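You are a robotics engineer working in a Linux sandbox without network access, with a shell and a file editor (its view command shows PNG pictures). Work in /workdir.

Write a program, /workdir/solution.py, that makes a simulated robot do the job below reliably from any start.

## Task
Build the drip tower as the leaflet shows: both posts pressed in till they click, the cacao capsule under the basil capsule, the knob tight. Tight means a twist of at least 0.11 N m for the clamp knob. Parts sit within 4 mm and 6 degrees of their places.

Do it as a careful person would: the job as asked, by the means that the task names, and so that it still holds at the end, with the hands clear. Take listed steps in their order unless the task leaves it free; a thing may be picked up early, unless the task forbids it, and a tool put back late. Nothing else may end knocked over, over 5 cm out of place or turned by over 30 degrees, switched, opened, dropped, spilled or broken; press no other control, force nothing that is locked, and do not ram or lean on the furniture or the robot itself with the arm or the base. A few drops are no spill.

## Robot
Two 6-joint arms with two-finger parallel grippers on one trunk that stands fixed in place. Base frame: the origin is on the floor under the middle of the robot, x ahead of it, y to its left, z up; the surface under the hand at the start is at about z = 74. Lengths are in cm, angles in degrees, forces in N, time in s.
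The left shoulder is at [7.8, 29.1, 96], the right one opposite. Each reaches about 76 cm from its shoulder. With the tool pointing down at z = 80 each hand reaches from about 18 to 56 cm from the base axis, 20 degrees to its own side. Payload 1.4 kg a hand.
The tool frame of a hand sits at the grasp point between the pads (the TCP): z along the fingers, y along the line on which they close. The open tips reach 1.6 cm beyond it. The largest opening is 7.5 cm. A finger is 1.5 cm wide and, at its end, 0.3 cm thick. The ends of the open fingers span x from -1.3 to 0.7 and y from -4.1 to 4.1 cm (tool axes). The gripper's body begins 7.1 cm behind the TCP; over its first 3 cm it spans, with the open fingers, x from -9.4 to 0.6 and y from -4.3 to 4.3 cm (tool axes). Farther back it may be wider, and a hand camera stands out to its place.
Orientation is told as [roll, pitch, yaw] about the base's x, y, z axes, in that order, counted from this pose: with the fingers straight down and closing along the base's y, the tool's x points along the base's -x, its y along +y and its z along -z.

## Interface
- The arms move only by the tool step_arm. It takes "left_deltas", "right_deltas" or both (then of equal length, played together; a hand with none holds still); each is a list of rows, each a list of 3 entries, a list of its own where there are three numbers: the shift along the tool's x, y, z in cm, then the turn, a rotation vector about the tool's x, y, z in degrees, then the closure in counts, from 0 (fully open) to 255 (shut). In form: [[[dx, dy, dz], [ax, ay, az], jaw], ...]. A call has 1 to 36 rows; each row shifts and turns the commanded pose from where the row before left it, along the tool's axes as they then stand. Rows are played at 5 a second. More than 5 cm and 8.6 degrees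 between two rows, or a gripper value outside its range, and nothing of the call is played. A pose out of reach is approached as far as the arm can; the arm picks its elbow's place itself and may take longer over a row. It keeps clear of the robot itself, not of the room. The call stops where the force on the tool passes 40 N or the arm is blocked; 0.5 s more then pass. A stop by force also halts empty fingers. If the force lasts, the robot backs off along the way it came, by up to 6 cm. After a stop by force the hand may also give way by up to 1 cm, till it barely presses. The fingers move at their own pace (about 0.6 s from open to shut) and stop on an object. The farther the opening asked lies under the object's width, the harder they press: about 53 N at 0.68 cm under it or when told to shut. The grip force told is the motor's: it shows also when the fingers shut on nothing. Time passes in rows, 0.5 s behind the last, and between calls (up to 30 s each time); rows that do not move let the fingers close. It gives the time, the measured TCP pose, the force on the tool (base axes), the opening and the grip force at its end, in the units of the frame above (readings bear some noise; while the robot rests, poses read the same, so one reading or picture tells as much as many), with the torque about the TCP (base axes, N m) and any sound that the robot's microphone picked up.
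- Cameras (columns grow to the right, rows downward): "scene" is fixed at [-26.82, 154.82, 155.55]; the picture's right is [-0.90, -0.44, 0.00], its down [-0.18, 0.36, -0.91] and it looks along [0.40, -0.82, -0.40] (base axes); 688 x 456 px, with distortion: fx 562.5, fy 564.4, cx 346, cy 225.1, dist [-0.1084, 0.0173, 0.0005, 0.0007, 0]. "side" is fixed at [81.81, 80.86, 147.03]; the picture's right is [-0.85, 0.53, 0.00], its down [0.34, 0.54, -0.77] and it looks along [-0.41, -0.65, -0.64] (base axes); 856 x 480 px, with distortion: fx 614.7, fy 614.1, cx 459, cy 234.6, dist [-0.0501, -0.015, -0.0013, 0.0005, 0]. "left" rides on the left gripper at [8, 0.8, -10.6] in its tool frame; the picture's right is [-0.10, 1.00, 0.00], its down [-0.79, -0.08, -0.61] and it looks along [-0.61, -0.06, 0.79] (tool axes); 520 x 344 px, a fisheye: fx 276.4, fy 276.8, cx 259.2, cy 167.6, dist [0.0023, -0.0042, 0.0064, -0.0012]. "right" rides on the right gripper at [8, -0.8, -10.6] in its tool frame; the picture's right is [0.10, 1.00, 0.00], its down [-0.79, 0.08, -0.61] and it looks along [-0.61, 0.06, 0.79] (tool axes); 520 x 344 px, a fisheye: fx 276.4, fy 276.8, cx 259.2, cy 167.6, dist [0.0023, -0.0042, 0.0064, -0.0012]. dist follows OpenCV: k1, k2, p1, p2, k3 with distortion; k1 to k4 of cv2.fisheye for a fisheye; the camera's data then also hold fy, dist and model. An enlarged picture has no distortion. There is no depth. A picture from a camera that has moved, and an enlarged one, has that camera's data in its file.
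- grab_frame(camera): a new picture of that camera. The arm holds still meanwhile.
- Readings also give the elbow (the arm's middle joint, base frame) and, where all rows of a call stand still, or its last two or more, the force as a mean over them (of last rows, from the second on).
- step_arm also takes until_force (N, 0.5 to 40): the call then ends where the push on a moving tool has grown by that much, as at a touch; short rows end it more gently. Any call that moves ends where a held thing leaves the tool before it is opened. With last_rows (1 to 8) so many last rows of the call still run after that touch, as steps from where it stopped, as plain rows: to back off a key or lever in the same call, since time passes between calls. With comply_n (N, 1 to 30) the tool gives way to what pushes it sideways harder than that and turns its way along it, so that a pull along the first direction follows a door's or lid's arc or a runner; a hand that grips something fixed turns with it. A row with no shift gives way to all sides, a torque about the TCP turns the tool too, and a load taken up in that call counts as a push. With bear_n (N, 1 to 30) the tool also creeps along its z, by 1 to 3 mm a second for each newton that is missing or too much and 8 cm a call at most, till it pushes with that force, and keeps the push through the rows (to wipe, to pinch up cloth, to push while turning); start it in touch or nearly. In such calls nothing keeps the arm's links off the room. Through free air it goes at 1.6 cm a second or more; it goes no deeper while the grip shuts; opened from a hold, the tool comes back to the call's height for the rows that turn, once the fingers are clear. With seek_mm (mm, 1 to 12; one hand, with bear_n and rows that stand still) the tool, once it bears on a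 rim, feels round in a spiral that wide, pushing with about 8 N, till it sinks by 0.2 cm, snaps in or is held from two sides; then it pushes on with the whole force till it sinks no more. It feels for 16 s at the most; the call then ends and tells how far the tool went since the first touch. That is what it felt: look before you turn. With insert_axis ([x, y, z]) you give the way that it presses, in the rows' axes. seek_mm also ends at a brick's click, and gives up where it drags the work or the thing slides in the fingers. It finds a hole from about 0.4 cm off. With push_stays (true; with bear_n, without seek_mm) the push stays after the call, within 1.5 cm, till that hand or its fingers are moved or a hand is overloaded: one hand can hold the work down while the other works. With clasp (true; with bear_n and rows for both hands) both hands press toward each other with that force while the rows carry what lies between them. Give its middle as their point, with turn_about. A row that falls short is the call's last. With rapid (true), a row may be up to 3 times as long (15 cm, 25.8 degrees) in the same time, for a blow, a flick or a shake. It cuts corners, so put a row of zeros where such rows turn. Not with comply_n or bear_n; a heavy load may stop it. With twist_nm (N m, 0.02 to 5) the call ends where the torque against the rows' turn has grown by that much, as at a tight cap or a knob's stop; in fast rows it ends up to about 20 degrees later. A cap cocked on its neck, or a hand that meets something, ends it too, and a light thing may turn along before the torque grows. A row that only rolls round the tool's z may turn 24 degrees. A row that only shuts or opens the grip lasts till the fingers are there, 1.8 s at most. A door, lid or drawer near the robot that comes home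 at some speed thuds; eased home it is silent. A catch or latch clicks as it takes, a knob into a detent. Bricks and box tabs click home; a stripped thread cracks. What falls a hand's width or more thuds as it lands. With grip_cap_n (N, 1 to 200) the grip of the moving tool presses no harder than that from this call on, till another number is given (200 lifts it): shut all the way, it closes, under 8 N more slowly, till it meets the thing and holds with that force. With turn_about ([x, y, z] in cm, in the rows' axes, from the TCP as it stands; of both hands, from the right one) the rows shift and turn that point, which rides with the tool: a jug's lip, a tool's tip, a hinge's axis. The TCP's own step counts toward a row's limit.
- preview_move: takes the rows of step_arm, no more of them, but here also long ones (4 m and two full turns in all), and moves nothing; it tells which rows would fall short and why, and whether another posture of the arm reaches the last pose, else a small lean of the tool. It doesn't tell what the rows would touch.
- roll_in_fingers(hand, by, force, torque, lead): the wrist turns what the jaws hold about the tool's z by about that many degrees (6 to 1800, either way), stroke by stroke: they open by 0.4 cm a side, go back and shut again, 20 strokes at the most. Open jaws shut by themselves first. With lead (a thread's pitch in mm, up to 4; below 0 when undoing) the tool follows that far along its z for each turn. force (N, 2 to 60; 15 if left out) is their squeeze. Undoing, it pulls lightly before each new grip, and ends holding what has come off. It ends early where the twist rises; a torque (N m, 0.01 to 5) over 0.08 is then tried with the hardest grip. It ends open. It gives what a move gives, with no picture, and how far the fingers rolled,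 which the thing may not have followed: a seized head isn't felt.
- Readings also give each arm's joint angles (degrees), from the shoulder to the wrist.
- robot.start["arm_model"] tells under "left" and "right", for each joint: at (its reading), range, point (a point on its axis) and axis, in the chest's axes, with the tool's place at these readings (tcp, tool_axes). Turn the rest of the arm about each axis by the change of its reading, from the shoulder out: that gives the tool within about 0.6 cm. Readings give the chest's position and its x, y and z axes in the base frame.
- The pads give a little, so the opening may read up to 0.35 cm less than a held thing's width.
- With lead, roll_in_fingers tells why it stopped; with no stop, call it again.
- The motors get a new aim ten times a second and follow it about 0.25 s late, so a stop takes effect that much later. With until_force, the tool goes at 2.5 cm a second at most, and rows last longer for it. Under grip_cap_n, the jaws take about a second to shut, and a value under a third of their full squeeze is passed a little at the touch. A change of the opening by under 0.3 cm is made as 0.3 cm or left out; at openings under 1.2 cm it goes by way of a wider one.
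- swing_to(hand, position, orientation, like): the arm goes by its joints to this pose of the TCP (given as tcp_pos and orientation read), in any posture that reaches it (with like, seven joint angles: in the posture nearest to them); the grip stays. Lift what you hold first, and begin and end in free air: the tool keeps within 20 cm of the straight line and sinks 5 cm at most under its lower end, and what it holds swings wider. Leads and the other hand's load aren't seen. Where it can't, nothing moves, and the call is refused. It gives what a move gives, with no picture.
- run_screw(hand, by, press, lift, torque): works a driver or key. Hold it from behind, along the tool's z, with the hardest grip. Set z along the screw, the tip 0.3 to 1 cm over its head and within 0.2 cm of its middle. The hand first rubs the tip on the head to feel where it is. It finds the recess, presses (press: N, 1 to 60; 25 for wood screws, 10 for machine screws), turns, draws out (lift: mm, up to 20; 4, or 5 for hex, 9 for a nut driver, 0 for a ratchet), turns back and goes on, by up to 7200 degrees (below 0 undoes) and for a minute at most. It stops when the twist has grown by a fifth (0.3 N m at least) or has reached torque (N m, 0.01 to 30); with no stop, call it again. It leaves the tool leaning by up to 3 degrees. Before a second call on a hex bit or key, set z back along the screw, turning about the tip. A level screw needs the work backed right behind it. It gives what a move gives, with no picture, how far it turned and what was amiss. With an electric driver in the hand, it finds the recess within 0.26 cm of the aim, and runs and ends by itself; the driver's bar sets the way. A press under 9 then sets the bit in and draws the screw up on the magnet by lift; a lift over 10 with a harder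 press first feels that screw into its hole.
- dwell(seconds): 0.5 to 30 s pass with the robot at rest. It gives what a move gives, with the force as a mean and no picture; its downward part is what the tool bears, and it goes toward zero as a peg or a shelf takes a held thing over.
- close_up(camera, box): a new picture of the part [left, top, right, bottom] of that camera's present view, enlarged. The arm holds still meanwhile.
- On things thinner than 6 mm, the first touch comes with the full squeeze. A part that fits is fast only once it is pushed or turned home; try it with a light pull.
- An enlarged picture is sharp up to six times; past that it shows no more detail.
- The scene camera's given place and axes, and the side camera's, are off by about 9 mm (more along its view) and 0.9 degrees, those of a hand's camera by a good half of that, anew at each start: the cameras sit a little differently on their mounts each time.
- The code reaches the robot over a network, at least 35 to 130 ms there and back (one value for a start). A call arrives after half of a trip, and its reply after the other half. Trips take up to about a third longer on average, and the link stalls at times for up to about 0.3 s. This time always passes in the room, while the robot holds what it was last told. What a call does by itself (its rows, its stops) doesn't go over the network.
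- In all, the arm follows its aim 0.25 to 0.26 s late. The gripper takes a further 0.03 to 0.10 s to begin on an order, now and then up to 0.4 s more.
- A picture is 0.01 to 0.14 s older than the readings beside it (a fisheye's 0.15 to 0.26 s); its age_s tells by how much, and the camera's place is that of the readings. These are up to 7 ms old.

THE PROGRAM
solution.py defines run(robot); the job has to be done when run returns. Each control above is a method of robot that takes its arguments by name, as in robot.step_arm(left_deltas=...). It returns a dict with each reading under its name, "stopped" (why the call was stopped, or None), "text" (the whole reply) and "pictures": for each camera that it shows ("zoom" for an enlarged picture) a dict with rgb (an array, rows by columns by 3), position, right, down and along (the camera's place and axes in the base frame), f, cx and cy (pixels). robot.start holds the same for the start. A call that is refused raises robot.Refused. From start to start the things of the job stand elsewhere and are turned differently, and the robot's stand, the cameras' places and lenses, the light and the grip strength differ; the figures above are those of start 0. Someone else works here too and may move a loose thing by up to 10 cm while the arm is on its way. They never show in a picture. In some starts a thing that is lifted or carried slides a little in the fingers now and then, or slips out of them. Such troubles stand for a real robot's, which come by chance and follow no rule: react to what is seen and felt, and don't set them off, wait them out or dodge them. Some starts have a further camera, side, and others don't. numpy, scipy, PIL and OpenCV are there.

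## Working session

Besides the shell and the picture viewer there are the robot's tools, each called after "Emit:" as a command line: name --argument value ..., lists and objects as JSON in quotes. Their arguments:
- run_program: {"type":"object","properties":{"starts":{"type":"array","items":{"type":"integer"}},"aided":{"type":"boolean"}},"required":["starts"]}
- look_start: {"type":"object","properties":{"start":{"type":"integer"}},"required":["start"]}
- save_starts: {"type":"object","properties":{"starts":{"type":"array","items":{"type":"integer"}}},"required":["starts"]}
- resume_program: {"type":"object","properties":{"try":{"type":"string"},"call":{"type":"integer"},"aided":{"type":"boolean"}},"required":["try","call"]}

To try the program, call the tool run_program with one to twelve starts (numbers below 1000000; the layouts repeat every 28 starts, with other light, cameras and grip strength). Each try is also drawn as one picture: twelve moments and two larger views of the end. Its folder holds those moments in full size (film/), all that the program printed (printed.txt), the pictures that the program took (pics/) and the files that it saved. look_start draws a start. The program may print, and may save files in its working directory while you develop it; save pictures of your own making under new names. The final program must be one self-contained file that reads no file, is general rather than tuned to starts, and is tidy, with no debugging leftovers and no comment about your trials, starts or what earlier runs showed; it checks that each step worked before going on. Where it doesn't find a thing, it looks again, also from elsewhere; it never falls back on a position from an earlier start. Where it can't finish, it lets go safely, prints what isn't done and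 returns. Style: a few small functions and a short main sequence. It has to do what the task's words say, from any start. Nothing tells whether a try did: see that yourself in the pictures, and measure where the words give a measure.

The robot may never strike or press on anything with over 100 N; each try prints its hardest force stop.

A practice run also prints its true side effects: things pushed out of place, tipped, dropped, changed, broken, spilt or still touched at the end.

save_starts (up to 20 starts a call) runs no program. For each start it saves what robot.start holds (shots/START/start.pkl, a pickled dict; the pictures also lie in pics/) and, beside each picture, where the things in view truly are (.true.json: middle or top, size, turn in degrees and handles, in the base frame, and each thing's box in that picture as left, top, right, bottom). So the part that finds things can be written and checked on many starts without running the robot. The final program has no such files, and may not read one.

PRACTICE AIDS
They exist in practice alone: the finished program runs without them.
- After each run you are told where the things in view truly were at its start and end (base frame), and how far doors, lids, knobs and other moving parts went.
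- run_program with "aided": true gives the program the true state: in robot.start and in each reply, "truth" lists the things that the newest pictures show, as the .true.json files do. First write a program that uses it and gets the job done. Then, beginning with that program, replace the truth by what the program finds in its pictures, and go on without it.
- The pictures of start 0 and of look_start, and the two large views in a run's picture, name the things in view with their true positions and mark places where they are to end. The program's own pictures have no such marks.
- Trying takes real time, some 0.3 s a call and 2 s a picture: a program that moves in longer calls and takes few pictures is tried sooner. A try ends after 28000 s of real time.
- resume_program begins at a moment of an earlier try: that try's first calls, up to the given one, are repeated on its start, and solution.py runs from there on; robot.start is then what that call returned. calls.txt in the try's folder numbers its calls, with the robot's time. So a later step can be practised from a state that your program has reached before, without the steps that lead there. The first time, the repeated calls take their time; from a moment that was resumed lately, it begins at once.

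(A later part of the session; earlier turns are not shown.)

```bash
cd /workdir/src; echo '{"truth":1}' > ../dev/cfg.json; cat d_world.py e_vision.py
```

```text
# ---------------------------------------------------------------- the estimate of arms and things

class Belief:
    """A Kalman filter over six-vectors: small errors of poses, and joint offsets."""

    def __init__(self):
        self.guesses, self.cov = [], np.zeros((0, 0))

    def add(self, guess, sigma):
        guess.at = slice(len(self.cov), len(self.cov) + 6)
        self.guesses.append(guess)
        self.cov = np.pad(self.cov, (0, 6))
        self.loosen(guess, sigma)
        return guess

    def loosen(self, guess, sigma):
        self.cov[guess.at, guess.at] += np.diag(np.square(sigma))

    def shake(self, things, T, sigma):
        """The things may have moved together, by sigma in level axes at the origin of T."""
        J = np.zeros((len(self.cov), 6))
        for thing in things:
            J[thing.at] = adjoint(inv(thing.pose) @ shift(*T[:3, 3])) * sigma
        self.cov += J @ J.T

    def renew(self, guess, J):
        """From now on the error of guess is J times the errors held so far."""
        rows = J @ self.cov
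        self.cov[guess.at], self.cov[:, guess.at] = rows, rows.T
        self.cov[guess.at, guess.at] = rows @ J.T

    def slopes(self, *terms):
        """The 6 x n matrix that holds each (guess, 6 x 6 block) of terms in that guess's columns."""
        J = np.zeros((6, len(self.cov)))
        for guess, block in terms:
            J[:, guess.at] += block
        return J

    @contextmanager
    def trial(self):
        """Whatever is taken to be so within the block is forgotten after it."""
        cov, states = self.cov.copy(), [dict(vars(guess)) for guess in self.guesses]
        try:
            yield
        finally:
            self.cov = cov
            for guess, state in zip(self.guesses, states):
                vars(guess).update(state)

    def update(self, residual, noise):
        """residual() gives the measured less the expected twist, and its slopes. Surprises count for less."""
        total = np.zeros(len(self.cov))
        error, J = residual()
        noise = noise * max(1, error @ np.linalg.solve(J @ self.cov @ J.T + noise, error) / 15) ** 2
        for _ in range(4):
            error, J = residual()
            gain = self.cov @ J.T @ inv(J @ self.cov @ J.T + noise)
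            step = gain @ (error + J @ total) - total
            total += step
            for guess in self.guesses:
                guess.nudge(step[guess.at])
            if norm(J @ step) < .02:
                break
        self.cov -= gain @ (J @ self.cov)
        self.cov = (self.cov + self.cov.T) / 2


class Offsets:
    def __init__(self, value):
        self.value = np.array(value, float)

    def nudge(self, step):
        self.value = self.value + step


class Frame:
    def __init__(self, T):
        self.T = T

    def nudge(self, step):
        self.T = self.T @ twist(step)


class ArmModel:
    """Where an arm's tool and camera truly are, given its joint readings q."""
    WOBBLE = spread(.06, .06, .1, .15)

    def __init__(self, belief, side):
        self.belief, self.side, self.q, self.width = belief, side, np.zeros(6), 7.5
        self.root = belief.add(Frame(shoulder(side)), spread(1.2, 1.0, .9, .9))
        self.zero = belief.add(Offsets(np.zeros(6)), [1.2, 1.2, 1.2, 3, 3, 3])
        self.sag = belief.add(Offsets([0, .37, 0, .5, 1.25, 0]), [0, .15, .15, .25, .3, 0])
        self.wobble = belief.add(Frame(np.eye(4)), self.WOBBLE)
        self.mount = belief.add(Frame(camera_mount(side)), spread(.4, .6, .45, .45))

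    def set_joints(self, q):
        """The part of the error that follows no rule fades as the posture changes."""
        keep = np.exp(-np.abs(q - self.q).max() / 12)
        self.q, self.wobble.T = q, twist(keep * between(np.eye(4), self.wobble.T))
        self.belief.renew(self.wobble, self.belief.slopes((self.wobble, keep * np.eye(6))))
        self.belief.loosen(self.wobble, self.WOBBLE * np.sqrt(1 - keep ** 2))

    def frames(self, q):
        true = q + self.zero.value + self.sag.value * gravity_levers(self.side, q)
        return self.root.T @ links(self.side, true)

    def tool_at(self, q):
        return self.frames(q)[..., 6, :, :] @ self.wobble.T

    def joints_for(self, T):
        q = solve_joints(self.side, inv(self.root.T) @ T @ inv(self.wobble.T)) - self.zero.value
        return q - self.sag.value * gravity_levers(self.side, q)

    @property
    def pose(self):
        return self.tool_at(self.q)

    @property
    def camera(self):
        return self.pose @ self.mount.T

    def slopes(self):
        points, axes = joint_lines(self.side, self.frames(self.q))
        joints = np.c_[np.cross(points, axes), axes].T * DEG
        return self.belief.slopes((self.root, adjoint(self.root.T)), (self.zero, joints),
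                                  (self.sag, joints * gravity_levers(self.side, self.q)),
                                  (self.wobble, adjoint(self.pose)))

    def camera_slopes(self):
        return self.slopes() + self.belief.slopes((self.mount, adjoint(self.camera)))


class Thing(Frame):
    """A part or a rack. Its pose T counts from the hand that holds it, else from the robot's base."""

    def __init__(self, belief, name, shape):
        super().__init__(np.eye(4))
        self.belief, self.name, self.shape, self.holder, self.known = belief, name, shape, None, False
        self.origin = None    # where it was taken from
        self.hunch = 0, None  # while it is missing: the best score that it has got, and at which pose
        belief.add(self, np.zeros(6))

    @property
    def pose(self):
        return self.holder.pose @ self.T if self.holder else self.T

    @property
    def middle(self):
        return apply(self.pose, self.shape.bounds[0])

    def slopes(self):
        return self.belief.slopes((self, adjoint(self.pose))) + (self.holder.slopes() if self.holder else 0)

    def put(self, T, sigma, like=None, holder=None):
        """Take the thing to be at T, as far off as the thing or arm named by like, and by sigma more."""
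        J = (like.slopes() if like else self.belief.slopes()) - (holder.slopes() if holder else 0)
        self.belief.renew(self, adjoint(inv(T)) @ J)
        self.T, self.holder, self.known = inv(holder.pose) @ T if holder else T, holder, True
        self.shake(sigma)

    def shake(self, sigma):
        self.belief.shake([self], shift(*self.middle), sigma)


# ---------------------------------------------------------------- fitting edges to pictures

class Picture:
    def __init__(self, rgb, focal, centre, fisheye=None):
        self.rgb, self.focal, self.centre, self.fisheye = rgb, np.array(focal), np.array(centre), fisheye
        self.size = np.array(rgb.shape[1::-1])

    def pixels(self, points):
        """Where points in the camera's frame show."""
        flat, depth = points[..., :2], points[..., 2:]
        if self.fisheye is None:
            return flat / np.maximum(depth, 1e-3) * self.focal + self.centre
        radius = norm(flat, axis=-1, keepdims=True) + 1e-9
        angle = np.arctan2(radius, depth)
        return flat / radius * angle * np.polyval([*self.fisheye[3::-1], 1], angle ** 2) * self.focal + self.centre

    def shows(self, pixels, border=3):
        return ((pixels > border) & (pixels < self.size - 1 - border)).all(-1)

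    def mask(self, solids, T):
        """An image that is 0 on and near the border and the solids at pose T, and 1 elsewhere."""
        mask = np.ones(self.size[::-1], np.uint8)
        for solid in solids:
            points = apply(T, solid.vertices)
            if points[:, Z].min() > 0:
                cv2.fillConvexPoly(mask, cv2.convexHull(self.pixels(points).clip(-3000, 3000).astype(np.int32)), 0)
        return cv2.erode(mask, np.ones((9, 9), np.uint8), borderValue=0)

    @cached_property
    def half(self):
        return Picture(cv2.pyrDown(self.rgb), self.focal / 2, self.centre / 2, self.fisheye)

    @property
    @lru_cache(20)
    def smooth(self):
        return cv2.GaussianBlur(self.rgb.astype(np.float32), (0, 0), .7)

    @property
    @lru_cache(8)
    def field(self):
        return edge_field(cv2.GaussianBlur(self.smooth, (0, 0), .8))

    def sample(self, pixels):
        pixels = pixels.astype(np.float32)
        return cv2.remap(self.smooth, pixels[..., X], pixels[..., Y], cv2.INTER_LINEAR, borderMode=cv2.BORDER_REPLICATE)

    def crossings(self, pixels, normals, reach, faint):
        """How far along each normal the clearest edges within reach lie, and how clear they are (0 to 1)."""
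        steps = np.arange(-reach - 2, reach + 3)
        across, along = pixels[:, None] + steps[:, None] * normals[:, None], normals[:, None, ::-1] * [1, -1]
        before, middle, after = (self.sample(across + k * along) for k in (-2, 0, 2))
        profile = (before + middle + after) / 3
        slope = norm(profile[:, 2:] - profile[:, :-2], axis=2) / 2
        left, here, right = slope[:, :-2], slope[:, 1:-1], slope[:, 2:]
        contrast = here / (faint * (1.6 + .03 * profile[:, 2:-2].mean(2)) + .25 * norm(after - before, axis=2)[:, 2:-2])
        peak = (here > left) & (here >= right) & (contrast > .5) & self.shows(across[:, 2:-2])
        places = steps[2:-2] + peak * .5 * (left - right) / np.minimum(left - 2 * here + right, -1e-6)
        clear = peak * contrast ** 2 / (1 + contrast ** 2)
        best = np.argsort(-clear, axis=1)[:, :2 + reach // 3]
        return np.take_along_axis(places, best, 1), np.take_along_axis(clear, best, 1)

    def best_shift(self, pixels, normals, reach):
        """The shift of a whole outline, up to reach pixels, at which it meets the most edges."""
        field, size, score = np.pad(self.field, ((reach, reach), (reach, reach), (0, 0))), 2 * reach + 1, 0
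        for (x, y), direction in zip(np.round(pixels).astype(int), doubled(normals)):
            score = score + field[y:y + size, x:x + size] @ direction
        steps = np.arange(-reach, reach + 1)
        score = score * (1 - .15 * (steps ** 2 + steps[:, None] ** 2) / reach ** 2)
        return steps[list(np.unravel_index(score.argmax(), score.shape))][::-1]


def edge_field(image, floor=1.5):
    """Per pixel, the edge's normal with its angle doubled, and a length near 1 where the edge is clear."""
    gx, gy = cv2.Sobel(image, -1, 1, 0, scale=1 / 8), cv2.Sobel(image, -1, 0, 1, scale=1 / 8)
    xx, xy, yy = (np.einsum('ijk,ijk->ij', a, b) for a, b in ((gx, gx), (gx, gy), (gy, gy)))
    return np.dstack([xx - yy, 2 * xy]) / (xx + yy + (floor + .03 * image[..., 1]) ** 2)[..., None]


def doubled(normals):
    return np.c_[normals[:, X] ** 2 - normals[:, Y] ** 2, 2 * normals[:, X] * normals[:, Y]].astype(np.float32)


def project(picture, T, points, directions):
    """Pixels and normals of a shape's edge points at pose T, and how they move along the normal as T twists."""
    moved = picture.pixels(apply(T, points + 1e-3 * np.r_[np.zeros((1, 3)), np.eye(3)][:, None]))
    slopes = np.moveaxis(moved[1:] - moved[0], 0, 1) * 1e3
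    tangents = np.einsum('ni,nij->nj', directions, slopes)
    normals = tangents[:, ::-1] * [-1, 1] / (norm(tangents, axis=1, keepdims=True) + 1e-9)
    push = np.einsum('nij,nj->ni', slopes, normals)
    return moved[0], normals, np.c_[push, np.cross(points, push)]


def hidden(points, eye, screens):
    """Which points the screens, each a shape with its pose and a margin, hide from the eye."""
    out = np.zeros(len(points), bool)
    for shape, T, grow in screens:
        back = inv(T)
        local, local_eye = apply(back, points), apply(back, eye)
        for solid in shape.solids:
            out |= solid.hides(local, local_eye, grow)
    return out


def visible_edges(picture, shape, T, screens):
    """The edge points of a shape that show in the picture. All poses count from the camera."""
    eye = inv(T)[:3, 3]
    points, directions = shape.outline(eye)
    sight = (points - eye) / norm(points - eye, axis=1, keepdims=True)
    keep = picture.shows(picture.pixels(apply(T, points))) & (np.abs((sight * directions).sum(1)) < .97)
    points, directions = points[keep], directions[keep]
    keep = ~hidden(apply(T, points), np.zeros(3), screens)
    return points[keep], directions[keep]


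class Fit:
    """The pose T, from the camera, at which a shape's edges best meet those of a picture.

    It starts from a guess with covariance prior. score (0 to 1) tells how well they meet, and count on how many
    points; info is what the picture alone tells about the pose.
    """
    STARTS = np.random.default_rng(0).normal(size=(64, 6)) * np.linspace(0, 1.6, 64)[:, None]

    def __init__(self, picture, shape, guess, prior, screens, self_hiding=True):
        self.T, self.score, self.count, self.info = guess, 0.0, 0, np.zeros((6, 6))
        self.guess, self.stiffness, self.faint = guess, inv(prior + 1e-10 * np.eye(6)), shape.faint
        while picture.focal[0] > shape.detail * norm(apply(guess, shape.bounds[0])) > 50:
            picture = picture.half
        for stage in range(2):
            own = [(shape, self.T, -.03)] * self_hiding
            self.edges = visible_edges(picture, shape, self.T, screens + own)
            self.count = len(self.edges[0])
            if self.count < 10:
                self.score = 0.0
                return
            if stage:
                self.refine(picture, 3, 64)
                self.refine(picture, 0, 1)
            else:
                self.search(picture, prior)

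    def search(self, picture, prior):
        """Finds the shape roughly, in a picture as coarse as the doubt calls for."""
        pixels, _, J = project(picture, self.T, *self.edges)
        doubt = np.sqrt(np.percentile(((J @ prior) * J).sum(1), 90))
        while doubt > 5 and np.ptp(pixels, axis=0).max() > 70:
            picture, pixels, doubt = picture.half, pixels / 2, doubt / 2
        if doubt > 2:
            pixels, normals, J = project(picture, self.T, *self.edges)
            inside = picture.shows(pixels, 0)
            offsets = normals @ picture.best_shift(pixels[inside], normals[inside], int(min(3 * doubt + 2, 60)))
            self.T = self.T @ twist(np.linalg.solve(J.T @ J + self.stiffness, J.T @ offsets))
            self.refine(picture, 3, 32)

    def refine(self, picture, scatter, starts):
        """Lets the edges settle from several starts, scattered by up to so many pixels, and keeps the best end."""
        pixels, normals, J = project(picture, self.T, *self.edges)
        places, clear = picture.crossings(pixels, normals, 4 + 3 * scatter, self.faint)
        gone = between(self.guess, self.T)
        moves = self.STARTS[:starts] @ np.linalg.cholesky(inv(self.stiffness + J.T @ J / len(J) / (scatter ** 2 + .01))).T
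        for sigma in (2, 2, 1.5, 1.2, 1, 1, 1)[3 * (starts == 1):]:
            shifts = moves @ J.T
            gaps = places - shifts[..., None]
            weights = clear * np.exp(-.5 * (gaps / sigma) ** 2)
            total = weights.sum(2)
            sure, offsets = total / (total + .15), (weights * gaps).sum(2) / (total + 1e-9)
            info = .5 * (J.T * sure[:, None]) @ J
            pull = .55 * (sure * offsets) @ J - (gone + moves) @ self.stiffness
            moves = moves + np.linalg.solve(info + self.stiffness, pull[..., None])[..., 0]
        scores = (sure * np.exp(-.25 * offsets ** 2)).mean(1) / .85
        best = np.argmax(scores - .004 * (((gone + moves) @ self.stiffness) * (gone + moves)).sum(1))
        self.T, self.score, self.info = self.T @ twist(moves[best]), scores[best], info[best]

    def noise(self):
        """The covariance of the measured pose, allowing for small errors in the shape's measures."""
        points = self.edges[0]
        middle = points.mean(0)
        size, sight = norm(points - middle, axis=1).mean(), middle - inv(self.T)[:3, 3]
        floor = np.diag(np.r_[[.012] * 3, [.012 / size] * 3] ** 2)
        floor[:3, :3] += np.outer(sight, sight) * (.015 / size) ** 2
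        lever = adjoint(shift(*middle))
        return inv(self.info + np.diag([1e-3] * 3 + [1e-1] * 3)) + lever @ floor @ lever.T

    def remainder(self):
        """The twist by which the guess has held the fit back."""
        pull = self.stiffness @ between(self.guess, self.T)
        return np.linalg.solve(self.info + np.diag([1e-3] * 3 + [1e-1] * 3), pull)


def as_picture(data):
    fisheye = data['dist'] if data.get('model') == 'fisheye' else None
    return Picture(np.asarray(data['rgb']), (data['f'], data.get('fy', data['f'])), (data['cx'], data['cy']), fisheye)
```

```bash
cd /workdir/src; cat f_scene.py g_arm.py
```

```text
# ---------------------------------------------------------------- the scene: what is where, and what is in the way

TRUNK = Shape().solid(corners(26, 88, 79, 3.5), corners(26, 88, 86, 3.5)).solid(corners(18, 70, 86, 2), corners(18, 70, 100, 2))
CAMERA_BOOM = Shape().solid(corners(3, 3.6, -10.4, 8.3), corners(3, 3.6, -13.6, 8.3)).solid(
    corners(7, 1.4, -11.6, 3.5), corners(7, 1.4, -13, 3.5))
LIMBS = [Shape().solid(ring(3.8, -3, count=8), ring(3.8, length + 3, count=8)) for length in (UPPER_ARM, FOREARM)]
LIMBS += [Shape().solid(corners(10.5, 6, 2, -2.3), corners(10.5, 6, WRIST_LINK + 3, -2.3))]
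FOREARM_BALLS = np.array([[0, 0, z, 4.2] for z in np.linspace(3, FOREARM, 5)])
MOTOR_BALL = np.array([[-4.9, 0, WRIST_LINK, 4.1]])
SEEN = .55


class View:
    """A picture from one arm's camera, with the postures of both arms at that moment."""

    def __init__(self, arm, picture, arms):
        self.arm, self.picture, self.postures = arm, picture, [(a, a.q, a.width) for a in arms]
        self.q, self.width = arm.q, arm.width

    @property
    def camera(self):
        return self.arm.frames(self.q)[6] @ self.arm.mount.T

    @cached_property
    def free(self):
        """A mask of the pixels that neither the hand nor the picture's border spoils."""
        mask = self.picture.mask(gripper_shape(round(self.width, 1)).solids[:-1], inv(self.arm.mount.T))
        mask[int(self.picture.pixels(np.array([0, .5, 1]))[Y]):] = 0
        return mask

    def __enter__(self):
        self.now = [(arm, arm.q, arm.width) for arm, _, _ in self.postures]
        self.restore(self.postures)

    def __exit__(self, *_):
        self.restore(self.now)

    @staticmethod
    def restore(postures):
        for arm, q, arm.width in postures:
            arm.set_joints(q)


class Scene:
    def __init__(self):
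        self.belief, self.arms, self.at_rest = Belief(), [], True
        self.built, self.tried, self.clicked, self.lost = [], [], False, None
        self.things = {name: Thing(self.belief, name, shape) for name, shape in SHAPES.items()}

    def __getitem__(self, name):
        return self.things[name]

    def note(self, reply, at_rest):
        self.at_rest, self.clicked = at_rest, self.clicked or bool(re.search('heard:.*(snap|click)', reply['text']))
        for arm in self.arms:
            arm.read(reply)

    def forget(self, thing):
        thing.put(thing.pose, np.zeros(6))
        thing.known, self.lost = False, thing

    def known(self, but=()):
        return [thing for thing in self.things.values() if thing.known and thing not in but]

    def loose(self, but=()):
        """The parts that lie on the table by themselves."""
        return [thing for thing in self.known([*but, *self.built]) if not thing.holder and thing.name != BASE
                and thing.name not in RACKED and apply(thing.pose, thing.shape.skin)[:, Z].min() < TABLE + .3]

    @staticmethod
    def arm_shapes(arm):
        frames = arm.frames(arm.q)
        return [(gripper_shape(round(arm.width, 1)), arm.pose), (CAMERA_BOOM, arm.pose), *zip(LIMBS, frames[1:4])]

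    def screens(self, arm, but=()):
        """All that may hide something from the arm's camera, with poses from that camera."""
        back = inv(arm.camera)
        screens = [(thing.shape, back @ thing.pose, .04) for thing in self.known(but)]
        for other in self.arms:
            shapes = self.arm_shapes(other)
            screens += [(shape, back @ T, .12) for shape, T in (shapes[:1] if other is arm else shapes)]
        return screens

    def furniture(self, but=()):
        """The things that no hand holds, and the robot's trunk, as shapes with poses."""
        return [(thing.shape, thing.pose) for thing in self.known(but) if not thing.holder] + [(TRUNK, np.eye(4))]

    def obstacles(self, arm):
        """All that the arm must keep clear of."""
        load = [(thing.shape, thing.pose) for thing in self.known() if thing.holder is arm.other]
        return self.furniture() + self.arm_shapes(arm.other) + load

    def relative(self, arm, thing):
        """The thing's pose from the arm's camera, and the slopes of its error."""
        return inv(arm.camera) @ thing.pose, adjoint(inv(thing.pose)) @ (thing.slopes() - arm.camera_slopes())

    def fit(self, arm, picture, thing, thorough=False):
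        """The thing's fit from where it is expected. A thorough one, if poor, is tried from all over its doubt."""
        T, J = self.relative(arm, thing)
        prior = J @ self.belief.cov @ J.T
        screens = self.screens(arm, [thing, self[GLASS]] if thing.name in CAPSULES else [thing])
        fits = [Fit(picture, thing.shape, T, prior, screens)]
        if thorough and fits[0].score < .75:
            offsets = 1.3 * arm.random.multivariate_normal(np.zeros(6), prior, 24, check_valid='ignore')
            fits += [Fit(picture, thing.shape, T @ twist(offset), prior / 3, screens) for offset in offsets]
        return max(fits, key=lambda fit: (fit.score + .04 * (fit is fits[0])) * (fit.count > .6 * fits[0].count))

    def absorb(self, arm, thing, fit):
        def residual():
            T, J = self.relative(arm, thing)
            return between(T, fit.T) + fit.remainder(), J
        self.belief.update(residual, fit.noise())

    def watch(self, arm, picture, things, doubtful=()):
        """Corrects the estimate by the things that show where they are expected, the clearest first. Returns their fits."""
        fits = {thing: self.fit(arm, picture, thing, thing in doubtful) for thing in things}
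        for rank, thing in enumerate(sorted(things, key=lambda thing: -fits[thing].score ** 4 * fits[thing].count)):
            if rank and fits[thing].count >= 10:
                fits[thing] = self.fit(arm, picture, thing, thing in doubtful)
            if fits[thing].score > SEEN + 2.5 / max(fits[thing].count, 1):
                self.absorb(arm, thing, fits[thing])
        return fits

    def watch_fingers(self, arm, picture):
        """Corrects the camera's place on the hand by the fingers' outline."""
        def relative():
            return inv(arm.mount.T), self.belief.slopes((arm.mount, -adjoint(arm.mount.T)))

        def residual():
            T, J = relative()
            return between(T, fit.T) + fit.remainder(), J
        T, J = relative()
        fit = Fit(picture, gripper_shape(arm.width), T, J @ self.belief.cov @ J.T, [], self_hiding=False)
        if fit.score > .7:
            self.belief.update(residual, fit.noise() + np.diag(spread(.04, .04, .15, .15) ** 2))
        return fit.score > .7


def clearance(balls, obstacles, table=True):
    """For each row of balls (middle and radius), the least distance to the obstacles; at most 4 cm."""
    points, radii = balls[..., :3].reshape(-1, 3), balls[..., 3].ravel()
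    gaps = np.minimum(points[:, Z] - TABLE if table else np.inf, radii + 4)
    for shape, T in obstacles:
        middle, radius = shape.bounds
        near = np.flatnonzero(np.square(points - apply(T, middle)).sum(1) < np.square(radius + gaps))
        if len(near):
            local = apply(inv(T), points[near])
            gaps[near] = np.min([gaps[near]] + [solid.distance(local) for solid in shape.solids], 0)
    return (gaps - radii).reshape(balls.shape[:-1]).min(-1)


def carry(T, balls):
    """The balls moved to each of the poses T."""
    points = apply(T, balls[:, :3])
    return np.concatenate([points, np.broadcast_to(balls[:, 3:], points.shape[:-1] + (1,))], -1)


def as_balls(points):
    return np.c_[points, np.zeros(len(points))]


# ---------------------------------------------------------------- moving an arm

TRAVEL = np.array([.8, .8, .6, .45, .35, .22])        # cm of the hand's travel per degree of each joint
STIFFNESS = np.array([157, 157, 157, 23, 17.5, 17.5])  # N cm per degree
SLACK = np.array([.5, .9, .9, 1, 1, 1])               # degrees that surely overcome a joint's friction
ROW_UNITS = np.repeat([1, 1 / DEG], 3)
FULL_OPENING = 7.5


class Stopped(Trouble):
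    """The robot has ended a move early."""


def extent(moves):
    """The size of twists in cm, with two degrees counting as one cm."""
    return np.maximum(norm(moves[..., :3], axis=-1), norm(moves[..., 3:], axis=-1) / DEG / 2)


def eased(length):
    """Fractions of a move that starts and ends gently and has steps of at most 1 / length."""
    u = np.linspace(0, 1, 1 + int(np.ceil(1.3 * length + 1e-6)))[1:]
    return u - .3 * np.sin(2 * np.pi * u) / (2 * np.pi)


class Arm(ArmModel):
    def __init__(self, robot, scene, name):
        super().__init__(scene.belief, 1 if name == 'left' else -1)
        self.robot, self.scene, self.name, self.opening = robot, scene, name, FULL_OPENING
        self.random = np.random.default_rng(0)
        scene.arms.append(self)
        self.read(robot.start)
        self.lens = as_picture(robot.start['pictures'][name])
        self.start_afresh()

    def start_afresh(self):
        """At the start and after a stop, the commanded pose is the measured one."""
        self.command, self.sent, self.bias = self.q, links(self.side, self.q)[6], np.zeros(6)

    @property
    def other(self):
        return next(arm for arm in self.scene.arms if arm is not self)

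    @property
    def held(self):
        return next((thing for thing in self.scene.known() if thing.holder is self), None)

    @property
    def home(self):
        return shift(30, 47 * self.side, 102) @ pointing(30 * self.side, 20)

    def read(self, reply):
        R = Rotation.from_euler('xyz', reply[self.name + '_orientation'], degrees=True).as_matrix()
        self.read_pose(pose(R, reply[self.name + '_tcp_pos']) @ pointing(0, 0))
        self.width, self.squeeze = reply[self.name + '_gripper_width'], reply[self.name + '_finger_force']

    def read_pose(self, T):
        q = solve_joints(self.side, inv(shoulder(self.side)) @ T)
        if np.isfinite(q).all():
            self.set_joints(q)

    def row_to(self, q):
        """The robot rounds rows to hundredths; each row makes up for what those before it have lost."""
        row = (between(self.sent, links(self.side, q)[6]) * ROW_UNITS).round(2)
        self.command, self.sent = q, self.sent @ twist(row / ROW_UNITS)
        return [row[:3].tolist(), row[3:].tolist(), round(255 * (1 - self.opening / FULL_OPENING))]

    def play(self, path, **options):
        """Sends the joint readings of path as rows."""
        for first in range(0, len(path), 36):
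            before = self.command, self.sent
            try:
                reply = self.robot.step_arm(**{self.name + '_deltas': [*map(self.row_to, path[first:first + 36])]}, **options)
            except self.robot.Refused as refusal:
                self.command, self.sent = before
                raise Trouble(str(refusal)) from refusal
            self.scene.note(reply, at_rest=False)
            if reply['stopped']:
                self.start_afresh()
                raise Stopped(reply['stopped'])

    def by_joints(self, a, b, step):
        """A path from posture a to posture b on which the tool makes about step cm a row."""
        tools = links(self.side, np.linspace(a, b, 9))[:, 6]
        return a + np.outer(eased(8 * extent(between(tools[:-1], tools[1:])).max() / step), b - a)

    def slide(self, T, step=1.0, load=0):
        """Moves the tool straight to T, about step cm a row; load is added to the joints' aim."""
        start = self.tool_at(self.command)
        move = between(start, self.tool_at(self.reach(T) + self.bias + load))
        self.play(self.reach(np.array([start @ twist(u * move) for u in eased(extent(move) / step)])))

    def reach(self, T):
        q = self.joints_for(T)
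        if np.min(joint_room(q)) < 0:
            raise Trouble(f'the {self.name} arm cannot reach that far')
        return q

    def aim(self, T, step=1.0):
        """Slides to T through free air, and learns how far friction and weight hold the joints back on such a way."""
        self.slide(T, step)
        self.bias = self.bias + self.reach(T) - self.q

    def drop_to(self, T, tip):
        """Comes down to T from a little higher till the tip is in place. Each time, the joints run and lag alike."""
        goal = self.reach(T)
        away = self.reach(shift(z=1.2) @ T) - goal
        for gain in (1, .7, .5, .5):
            far = goal + self.bias + np.where(away < -.05, -1, 1) * np.maximum(np.abs(away), SLACK)
            self.play(np.vstack([self.by_joints(self.command, far, 1), far, self.by_joints(far, goal + self.bias, .4)]))
            self.bias = self.bias + gain * (goal - self.q)
            if norm((apply(self.pose, tip) - apply(T, tip)) * [1, 1, .3]) < .07:
                return

    def wiggle(self, centre, radius, yaw):
        """Circles and twists round the present aim, so that a part that has caught at centre slips in."""
        u = np.linspace(0, 1, 25)[1:]
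        swell = np.sin(np.pi * u).clip(0) ** .5
        x, y = radius * swell * [np.cos(5 * np.pi * u), np.sin(5 * np.pi * u)]
        moves = shift(*centre) @ shift(x, y) @ turn(Z, yaw * swell * np.sin(8 * np.pi * u)) @ shift(*-centre)
        self.play(self.command + self.reach(moves @ self.pose) - self.reach(self.pose))

    def load(self, point, force, torque=(0, 0, 0), q=None):
        """How far the joints give, in degrees, when the hand exerts a force (N) at the point and a torque (N cm)."""
        points, axes = joint_lines(self.side, self.frames(self.q if q is None else q))
        return (np.cross(axes, point - points) @ force + axes @ torque) / STIFFNESS

    def push(self, T, load, step=1.0):
        """Moves toward T with a load. A heavy one is eased at the end, or the robot would take the arm for blocked."""
        goal = self.reach(T) + self.bias
        aim = np.clip(goal + load, LOWER + 1, UPPER - 1)
        lag = extent(between(self.tool_at(self.q), self.tool_at(aim)))
        ease = [aim] * 3 + [*self.by_joints(aim, self.q + (aim - self.q) * 3.5 / lag, step)] if lag > 4 else []
        self.play(np.vstack([self.by_joints(self.command, aim, step), *ease]))

    def relax(self):
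        """Takes back all push."""
        self.bias = np.zeros(6)
        with suppress(Stopped):
            self.slide(self.pose)

    def set_opening(self, opening, **options):
        self.opening = opening
        self.play(np.array([self.command] * 2), **options)

    def grip(self, force):
        """Shuts the fingers gently, then presses with this force."""
        for cap in sorted({min(force, 20), force}):
            self.set_opening(0, grip_cap_n=cap)

    def balls(self, q, width):
        frames = self.frames(q)
        return np.concatenate([carry(frames[..., 6, :, :], gripper_balls(width)),
                               carry(frames[..., 2, :, :], FOREARM_BALLS), carry(frames[..., 3, :, :], MOTOR_BALL)], -2)

    def room(self, q, obstacles):
        """The clearance of the arm and its load at the postures q."""
        widths = {round(self.width, 1)} | (set() if self.held else {self.opening})
        balls = [self.balls(q, width) for width in widths]
        if self.held:
            balls.append(carry(self.tool_at(q) @ self.held.T, as_balls(self.held.shape.skin)))
        return clearance(np.concatenate(balls, -2), obstacles)

    def route(self, goal, margin):
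        """Corners of a way to the posture goal that keeps a margin, except close to its ends."""
        obstacles, ends = self.scene.obstacles(self), np.array([self.q, goal])
        moves = [(shift(z=up), back) for up in (3, 8, 15, 24) for back in (0, 5, 13)]
        tools = [lift @ shift(*-back * outward) @ T for T in self.tool_at(ends) for lift, back in moves
                 for outward in [np.r_[(T - self.root.T)[:2, 3] / norm((T - self.root.T)[:2, 3]), 0]]]
        near = self.joints_for(np.array(tools + [self.home]))
        near = near[joint_room(near) > 2]
        mixed = self.random.dirichlet(np.full(len(near), .05), 40) @ near + self.random.normal(0, 9, (40, 6))
        vias = np.vstack([near, mixed[joint_room(mixed) > 2]])
        nodes = np.vstack([ends, vias[self.room(vias, obstacles) > margin]])
        costs = norm((nodes[:, None] - nodes) * TRAVEL, axis=2) + 3
        tight, checked = self.room(ends, obstacles), set()
        while True:
            total, previous = dijkstra(costs, indices=1, return_predecessors=True)
            if not np.isfinite(total[0]):
                return None
            way = [0]
            while way[-1] != 1:
                way.append(previous[way[-1]])
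            for a, b in set(zip(way, way[1:])) - checked:
                q = np.linspace(nodes[a], nodes[b], int(costs[a, b] / 1.2))
                need = np.min(tight - .15 + .08 * margin * norm((q[:, None] - ends) * TRAVEL, axis=2), 1)
                if (self.room(q, obstacles) < np.minimum(need, margin)).any():
                    costs[a, b] = costs[b, a] = np.inf
                    break
                checked.add((a, b))
            else:
                return nodes[way[1:]]

    def travel(self, T):
        """Moves the tool to T round all that is known."""
        goal = self.reach(T)
        for margin in (3, 2, 1.2):
            way = self.route(goal, margin)
            if way is not None:
                self.bias = np.zeros(6)
                return self.play(np.vstack([self.by_joints(a, b, 3.5) for a, b in zip([self.command, *way], way)]))
        raise Trouble(f'there is no free way for the {self.name} arm')

    def park(self):
        if extent(between(self.pose, self.home)) > 3:
            self.travel(self.home)

    def rest(self, seconds):
        self.scene.note(self.robot.dwell(seconds=seconds), at_rest=True)

    def snap(self, box=None):
        """A view from the hand's camera, of all it sees or enlarged from a box."""
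        if not self.scene.at_rest:
            self.rest(.5)
        reply = (self.robot.grab_frame(camera=self.name) if box is None else
                 self.robot.close_up(camera=self.name, box=[int(b) for b in box]))
        data = next(iter(reply['pictures'].values()))
        axes = Rotation.from_matrix(np.c_[data['right'], data['down'], data['along']]).as_matrix()
        self.read_pose(pose(axes, data['position']) @ inv(camera_mount(self.side)))
        return View(self, as_picture(data), self.scene.arms)
```

```bash
cd /workdir/src; cat h_find.py i_look.py
```

```text
# ---------------------------------------------------------------- finding the things

SURVEY = [  # swing from the shoulder (outward), distance from it, height, the tool's turn beyond the swing, its tilt
    (28, 26, 96, 10, -4), (-5, 23, 94, -25, -10), (-45, 28, 96, 15, -3), (-48, 40, 100, 25, 8), (-30, 47, 100, -15, 18),
    (-22, 36, 101, 0, 14), (-8, 46, 99, 22, 15), (8, 36, 100, -15, 12), (20, 44, 100, -5, 16)]
UPPER_HALVES = (30, 0, 280, 230), (240, 0, 490, 230)
WHOLE_TABLE = (16, -64), (88, 72)
USUAL_SCORE = {FLASK: .76, GLASS: .82, RESERVOIR: .8, LID: .88, SPREADER: .9, KNOB: .9}
BROWN, GREEN, GOLD = ((.15, -1), (2, 2)), ((-2, .3), (-.1, 2)), ((-1, .3), (2, 2))  # ranges of tint beyond the table's
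TINTS = {  # a ring on the part, a tint, and the least and the greatest share of the ring that has it
    CACAO: (ring(1.3, 2.1), BROWN, .2, 1), BASIL: (ring(1.3, 2.1), GREEN, .2, 1),
    RESERVOIR: (ring(3.1, 3.2), GOLD, .2, 1), GLASS: (ring(2.85, 3.7), GOLD, 0, .25)}


class TopView:
    """What several views show of level planes over a region of the table, with the known things left out."""
    CELL, BORDER = .2, 120

    def __init__(self, views, region, known=()):
        self.origin = np.array(region[0], float)
        self.cells = (np.subtract(region[1], region[0]) / self.CELL / 8).astype(int) * 8
        self.sources, self.fields = [], {}
        for view in views:
            masks = [view.picture.mask(thing.shape.solids, inv(view.camera) @ thing.pose) for thing in known]
            self.sources.append((view.picture, view.camera, np.min([view.free] + masks, 0)))

    def place(self, row, column):
        return self.origin + self.CELL * np.array([row, column])

    def planes(self, height):
        """For each view, the plane at this height as an image (rows along x), and how much each cell counts."""
        grid = np.moveaxis(np.mgrid[3.5:self.cells[0]:8, 3.5:self.cells[1]:8], 0, -1) * self.CELL + self.origin
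        points = np.dstack([grid, np.full(grid.shape[:2], TABLE + height)])
        for picture, camera, free in self.sources:
            seen = apply(inv(camera), points)
            maps = np.dstack([picture.pixels(seen), 1 / (1 + (norm(seen, axis=2) / 40) ** 6)]).astype(np.float32)
            u, v, weight = cv2.split(cv2.resize(maps, tuple(self.cells[::-1])))
            yield cv2.remap(picture.smooth, u, v, cv2.INTER_LINEAR), weight * cv2.remap(free, u, v, cv2.INTER_NEAREST)

    def field(self, height):
        """The two layers of the views' mean edge field in the plane at this height, with an empty border."""
        if height not in self.fields:
            total, weights = 0, .05
            for image, weight in self.planes(height):
                total, weights = total + edge_field(image) * weight[..., None], weights + weight
            field = cv2.GaussianBlur(total / weights[..., None], (0, 0), .8)
            self.fields[height] = [np.pad(layer, self.BORDER) for layer in cv2.split(field)]
        return self.fields[height]

    def candidates(self, shape, count):
        """The poses on the table at which an upright shape's level edges show best."""
        level = np.abs(shape.directions[:, Z]) < .01
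        yaws, stride = (np.arange(0, 360, 5), 2) if shape.symmetry < 4 else ([0], 1)
        points, directions, scores = shape.points[level][::stride], shape.directions[level][::stride], []
        for yaw in yaws:
            spots, tangents, score = apply(turn(Z, yaw), points), apply(turn(Z, yaw), directions), 0
            starts = np.round(spots[:, :2] / self.CELL).astype(int) + self.BORDER
            for (i, j), z, (a, b) in zip(starts, spots[:, Z], doubled(tangents)):
                window = np.s_[i:i + self.cells[0]:stride, j:j + self.cells[1]:stride]
                score = score + a * self.field(round(z * 4) / 4)[0][window] - b * self.field(round(z * 4) / 4)[1][window]
            scores.append(score)
        which = np.argmax(scores, 0)
        return [shift(*self.place(stride * i, stride * j), TABLE) @ turn(Z, yaws[which[i, j]])
                for i, j in peaks(np.max(scores, 0), 11, count)]

    def busy_spots(self, count):
        """The places with the most edges, not counting long straight lines."""
        total, weights = 0, .05
        for image, weight in self.planes(2):
            field = edge_field(image, 3) * weight[..., None]
            lines = norm(cv2.GaussianBlur(field, (0, 0), 30), axis=2)
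            total = total + cv2.GaussianBlur(norm(field, axis=2), (0, 0), 10) - 2 * lines
            weights = weights + cv2.blur(weight, (31, 31))
        return [self.place(i, j) for i, j in peaks(total / weights, 31, count)]


def peaks(image, size, count):
    rows, columns = np.nonzero(image == cv2.dilate(image, np.ones((size, size), np.uint8)))
    order = np.argsort(-image[rows, columns])[:count]
    return zip(rows[order], columns[order])


def survey(arm, stray):
    """Views of the arm's side of the table: from each free place a whole picture and two enlarged ones."""
    views = []
    for swing, distance, height, extra, tilt in SURVEY + stray * arm.random.uniform(-1, 1, np.shape(SURVEY)) * [12, 4, 3, 15, 6]:
        place = shoulder(arm.side) @ turn(Z, swing * arm.side) @ shift(distance, 0, height - 96)
        T = place @ pointing(extra * arm.side, tilt)
        if joint_room(arm.joints_for(T)) > 3 and arm.room(arm.joints_for(T), arm.scene.obstacles(arm)) > 3:
            with suppress(Trouble):
                arm.travel(T)
                views += [arm.snap(box) for box in (None, *UPPER_HALVES)]
    arm.park()
    return views


def survey_all(scene, stray=0):
    for arm in scene.arms:
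        arm.opening = FULL_OPENING
        arm.park()
    return [view for arm in scene.arms for view in survey(arm, stray)]


def wood_patches(view):
    """Poses for the base where a view shows a red-brown patch of about its size."""
    top = TopView([view], WHOLE_TABLE)
    image, weight = next(top.planes(2.95))
    tint = np.log(image[..., 0] + 5) - np.log(image[..., 2] + 5)
    for level in np.percentile(tint[weight > .1], 35) + [.2, .35, .5]:
        wood = cv2.morphologyEx(((tint > level) & (weight > .02)).astype(np.uint8), cv2.MORPH_OPEN, np.ones((13, 13)))
        for contour in cv2.findContours(wood, cv2.RETR_EXTERNAL, cv2.CHAIN_APPROX_SIMPLE)[0]:
            middle, sides, angle = cv2.minAreaRect(contour[..., ::-1].copy())
            short, long = np.sort(sides) * top.CELL
            if 8 < short < 16 and 14 < long < 27:
                for yaw in np.array([0, 180]) + angle + 90 * (sides[0] < sides[1]):
                    yield shift(*top.place(*middle), TABLE) @ turn(Z, yaw)


def find_base(scene, views):
    """Looks for the base with one arm that is not calibrated yet."""
    base, fits = scene[BASE], []
    for view in views:
        for T in wood_patches(view):
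            with view:
                guess, prior = inv(view.arm.camera) @ T, np.diag(spread(1.2, 2, 4, 4) ** 2)
                fit = Fit(view.picture, base.shape, guess, prior, scene.screens(view.arm, [base]))
            if fit.score > .65 and fit.count > 100 and (not base.known or abs(wrap(heading(T) - heading(base.T))) < 45):
                fits.append((fit.score ** 3 * fit.count, fit, view, T))
    if fits:
        _, fit, view, T = max(fits, key=lambda entry: entry[0])
        with view:
            if not base.known:
                base.put(T, spread(20, 0, 0, 30))
            scene.absorb(view.arm, base, fit)


def review(scene, views, things):
    """Corrects the estimate by the things in each of the views. Returns the things' mean score."""
    fits = []
    for view in views:
        with view:
            fits += scene.watch(view.arm, view.picture, things).values()
    return mean_score(fits)


def mean_score(fits):
    return sum(fit.score * fit.count for fit in fits) / (1 + sum(fit.count for fit in fits if fit.count >= 10))


def tints(picture, pixels):
    """How much more red than green, and green than blue, the pixels are."""
    return -np.diff(np.log(picture.sample(pixels[None])[0] + 8), axis=1)


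def table_tint(views):
    points = np.moveaxis(np.mgrid[30:60:2, -45:55:2, TABLE:TABLE + 1], 0, -1).reshape(-1, 3)
    samples = []
    for view in views:
        pixels = view.picture.pixels(apply(inv(view.camera), points))
        samples.append(tints(view.picture, pixels)[view.picture.shows(pixels) & (pixels[:, Y] < 120)])
    return np.median(np.vstack(samples), 0)


def right_colour(views, thing):
    if thing.name not in TINTS or (thing.name in CAPSULES and lean(thing.pose) > 45):
        return True
    patch, (low, high), least, most = TINTS[thing.name]
    points = apply(thing.pose, patch)
    tint = np.array([tints(v.picture, v.picture.pixels(apply(inv(v.camera), points))) - v.arm.grey for v in views])
    return least <= ((tint > low) & (tint < high)).all(2).mean() <= most


def best_views(views, shape, T, count):
    """The views that show a shape at T largest and with little of it behind the fingers."""
    worth = []
    for view in views:
        points = apply(inv(view.camera) @ T, shape.skin)
        pixels = view.picture.pixels(points)
        column, row = pixels[view.picture.shows(pixels)].astype(int).T
        worth.append((view.free[row, column].sum() / len(points)) ** 2 * view.picture.focal[0] ** .5 / norm(points[0]))
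    return [views[i] for i in np.argsort(worth)[::-1][:count] if worth[i] > .25 * max(worth)]


def suppose(scene, thing, T):
    """Takes a thing to rest on the table at about T; a rack with the parts still missing. Returns them all."""
    thing.put(T, spread(.3, .02, .2, 3) if lean(T) < 3 else spread(.4, .15, 3, 6))
    parts = [scene[name] for name in RACKED.get(thing.name, ()) if not scene[name].known]
    for part in parts:
        part.put(T @ RACKED[thing.name][part.name], spread(.1, .05, 1, 2), like=thing)
    return [thing] + parts


def judge(scene, views, thing, T):
    """How well the views together bear out that the thing is at about T; 1 is as well as usual."""
    views, usual = best_views(views, thing.shape, T, 4), USUAL_SCORE.get(thing.name, .95)
    if not views or overlaps(scene, thing, T):
        return 0
    with scene.belief.trial():
        group = suppose(scene, thing, T)
        score = review(scene, views, group) / usual
        if score > .7:
            score = review(scene, views, group) / usual
        return score * right_colour(views, thing) - .1 * (lean(T) > 170)


def overlaps(scene, thing, T):
    others, middle = scene.known([thing]), apply(T, thing.shape.bounds[0])
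    if any(norm((apply(other.pose, solid.middle) - middle)[:2]) < 2 for other in others for solid in other.shape.solids):
        return True
    return clearance(as_balls(apply(T, thing.shape.skin)), [(other.shape, other.pose) for other in others], False) < -.45


def accept_best(scene, views, guesses, least):
    """Of guesses (thing and pose), takes the convincing ones, best first. The next best are kept as hunches."""
    scores = [judge(scene, views, thing, T) for thing, T in guesses]
    for i in np.argsort(scores)[::-1]:
        thing, T = guesses[i]
        if not thing.known and scores[i] > min(thing.hunch[0], least) and not overlaps(scene, thing, T):
            thing.hunch = scores[i], T
            if scores[i] > least:
                review(scene, best_views(views, thing.shape, T, 6), suppose(scene, thing, T))
                thing.hunch = 0, None


def resting_poses(shape):
    """The ways in which a shape can rest on the table, with its middle over the origin."""
    hull = ConvexHull(shape.skin[:, ::2])
    faces = norm(np.diff(hull.points[hull.simplices], axis=1)[:, 0], axis=1)
    leans = np.degrees(np.arctan2(hull.equations[:, 0], -hull.equations[:, 1]))[faces > 1.2].round()
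    for T in turn(Y, np.unique(np.abs(np.r_[0, leans]))):
        T = shift(*-apply(T, shape.bounds[0])[:2], -apply(T, shape.skin)[:, Z].min()) @ T
        yield from turn(Z, np.arange(0, 360, 360 if abs(lean(T) - 90) > 85 and shape.symmetry > 4 else 15)) @ T


def spot_guesses(scene, views, thing, spots):
    """The poses in which the thing fits best near the spots."""
    fits = []
    for spot in spots:
        for view in best_views(views, thing.shape, shift(*spot, TABLE), 1):
            with scene.belief.trial(), view:
                for T in resting_poses(thing.shape):
                    thing.put(shift(*spot, TABLE) @ T, spread(1.2, .1, 2 * (lean(T) > 1), 7))
                    fit = scene.fit(view.arm, view.picture, thing)
                    fits.append((fit.score * (fit.count > 30) + .1 * (lean(T) < 1), view.arm.camera @ fit.T))
    return [(thing, T) for _, T in sorted(fits, key=lambda entry: -entry[0])[:12]]


def upright_guesses(top, things):
    return [(thing, T @ flip) for thing in things if not thing.known for T in top.candidates(thing.shape, 8)
            for flip in turn(Z, [0, 180][:1 + (thing.name == POST_RACK)])]


def find(scene, views, things, region):
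    """Looks for the things in a region of the views: upright first, then fallen over."""
    whole = [view for view in views if view.picture.fisheye is not None]
    for least in (.93, .87):
        accept_best(scene, views, upright_guesses(TopView(whole, region, scene.known()), things), least)
    for thing in things:
        if not thing.known:
            top = TopView(whole, region, scene.known())
            spots = top.busy_spots(int(top.cells.prod() ** .5 / 30))
            accept_best(scene, views, upright_guesses(top, [thing]) + spot_guesses(scene, views, thing, spots), .82)


def learn_scene(scene, views):
    """Calibrates both arms on the base, ties the frame of the room to it, and finds all other things."""
    for arm in scene.arms:
        own = [view for view in views if view.arm is arm and view.picture.fisheye is not None]
        for view in own[:2]:
            with view:
                scene.watch_fingers(arm, view.picture)
        find_base(scene, own)
        arm.grey = table_tint(own)
    if scene[BASE].known:
        review(scene, [view for view in views if view.picture.fisheye is not None] * 2, [scene[BASE]])
        scene.belief.update(lambda: (np.zeros(6), scene[BASE].slopes()), 1e-6 * np.eye(6))
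        racked = [name for parts in RACKED.values() for name in parts]
        find(scene, views, [t for t in scene.things.values() if not t.known and t.name not in racked], WHOLE_TABLE)
        review(scene, views, scene.known())


# ---------------------------------------------------------------- close looks

class Lost(Trouble):
    """A thing is not where it was seen last."""

    def __init__(self, thing):
        super().__init__(f'the {thing.name} is not where it was')
        self.thing = thing


def zoom(arm, point, radius):
    """A view enlarged to a ball round the point."""
    seen = apply(inv(arm.camera), point)
    centre = arm.lens.pixels(seen)
    half = np.clip(1.15 * radius / norm(seen) * arm.lens.focal[0], 55, 170)
    centre = centre.clip(half + 1, arm.lens.size - half - 1)
    return arm.snap(np.r_[centre - half, centre + half])


def look(arm, point, radius, things, thorough=False):
    """Corrects the estimate by a close look at the things and whatever else is round the point. Returns the fits."""
    scene, picture = arm.scene, zoom(arm, point, radius).picture
    near = [thing for thing in scene.known(things) if norm(thing.middle - point) < radius + thing.shape.bounds[1] + 3]
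    for _ in range(2):
        fits = scene.watch(arm, picture, things + near, things * thorough)
        if mean_score(fits.values()) > SEEN:
            break
        scene.belief.loosen(arm.wobble, 4 * arm.WOBBLE)
    return fits


def is_seen(thing, fit):
    return fit.score > max(.64 * USUAL_SCORE.get(thing.name, .95), SEEN)


def viewpoint(arm, point, things, avoid=(), tilt=35, ranges=(9, 13, 19)):
    """A free pose from which the arm sees the things round the point, across the lines of sight in avoid."""
    scene = arm.scene
    azimuths, tilts, distances = (a.ravel() for a in np.meshgrid(np.arange(-150, 151, 10), np.arange(-5, 66, 10), ranges))
    tools = shift(*point) @ pointing(azimuths, tilts) @ shift((distances - 9) / 2, 0, -distances)
    q, eyes = arm.joints_for(tools), apply(tools, arm.mount.T[None, :3, 3])[:, 0]
    sights = (point - eyes) / norm(point - eyes, axis=1, keepdims=True)
    costs = ((tilts - tilt) / 30) ** 2 + distances / 10 + norm((q - arm.q) * TRAVEL, axis=1) / 100
    costs += sum(3 * (sights @ line / norm(line)) ** 4 for line in avoid)
    usable = np.flatnonzero(joint_room(q) > 6)
    usable = usable[arm.room(q[usable], scene.obstacles(arm)) > 3]
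    if not len(usable):
        raise Trouble(f'the {arm.name} arm finds no place to look from')
    usable = usable[np.argsort(costs[usable])[:40]]
    screens = [(shape, T, -.05) for shape, T in scene.obstacles(arm)]
    for thing in things:
        points = apply(thing.pose, thing.shape.points)
        points = points[np.argsort(norm(points - point, axis=1))[:50]]
        costs[usable] += [4 * hidden(points, eye, screens).mean() for eye in eyes[usable]]
    return tools[usable[np.argmin(costs[usable])]]


def nearest_arm(scene, point):
    return min(scene.arms, key=lambda arm: bool(arm.held) * 100 + norm(arm.root.T[:2, 3] - point[:2]))


def views_round(arm, thing, point):
    """Whole and enlarged views of the table round the point where a thing was, from three places."""
    views, sights, arm.opening = [], [], FULL_OPENING
    arm.other.park()
    for _ in range(3):
        arm.travel(viewpoint(arm, point, [thing], sights, tilt=10, ranges=(15, 20, 26)))
        views += [arm.snap(), zoom(arm, point, 12), zoom(arm, point, 6)]
        sights.append(point - arm.camera[:3, 3])
    return views


def check_neighbours(scene, views):
    """Forgets the loose things that no longer show where the views should show them."""
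    for thing in scene.known([scene[BASE], *scene.built]):
        clear = [v for v in best_views(views, thing.shape, thing.pose, 3) if norm(v.camera[:3, 3] - thing.middle) < 40]
        fits = []
        for view in clear:
            with view:
                fits.append(scene.fit(view.arm, view.picture, thing))
        fits = [fit for fit in fits if fit.count > .3 * len(thing.shape.points)]
        if fits and not thing.holder and not any(is_seen(thing, fit) for fit in fits):
            thing.known = False


def search_views(scene, views, region):
    """Looks in a region of the views for all that is missing."""
    check_neighbours(scene, views)
    for rack, places in RACKED.items():
        guesses = [(scene[name], scene[rack].pose @ T) for name, T in places.items() if not scene[name].known]
        accept_best(scene, views, guesses if scene[rack].known else [], .85)
    find(scene, views, [thing for thing in scene.things.values() if not thing.known], region)


def search_round(scene, thing, guesses=()):
    """Looks closely round the thing's last place. Guesses that other views have led to need to convince less."""
    point = np.r_[thing.middle[:2], TABLE + 2]
    with suppress(Trouble):
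        views = views_round(nearest_arm(scene, point), thing, point)
        search_views(scene, views, (point[:2] - 15, point[:2] + 15))
        accept_best(scene, views, guesses, .74)


def search(scene, thing):
    """Finds a thing: round its last place, then all over the table, and each time also where it has seemed to be."""
    for wide in (False, True):
        if wide and not thing.known:
            search_views(scene, survey_all(scene, stray=1), WHOLE_TABLE)
        elif not wide and thing.middle[X] > 15:
            search_round(scene, thing)
        if not thing.known and thing.hunch[0] > .55:
            thing.T, thing.hunch = thing.hunch[1], (0, None)
            search_round(scene, thing, [(thing, thing.T)])
    if not thing.known:
        raise Trouble(f'the {thing.name} cannot be found')
```

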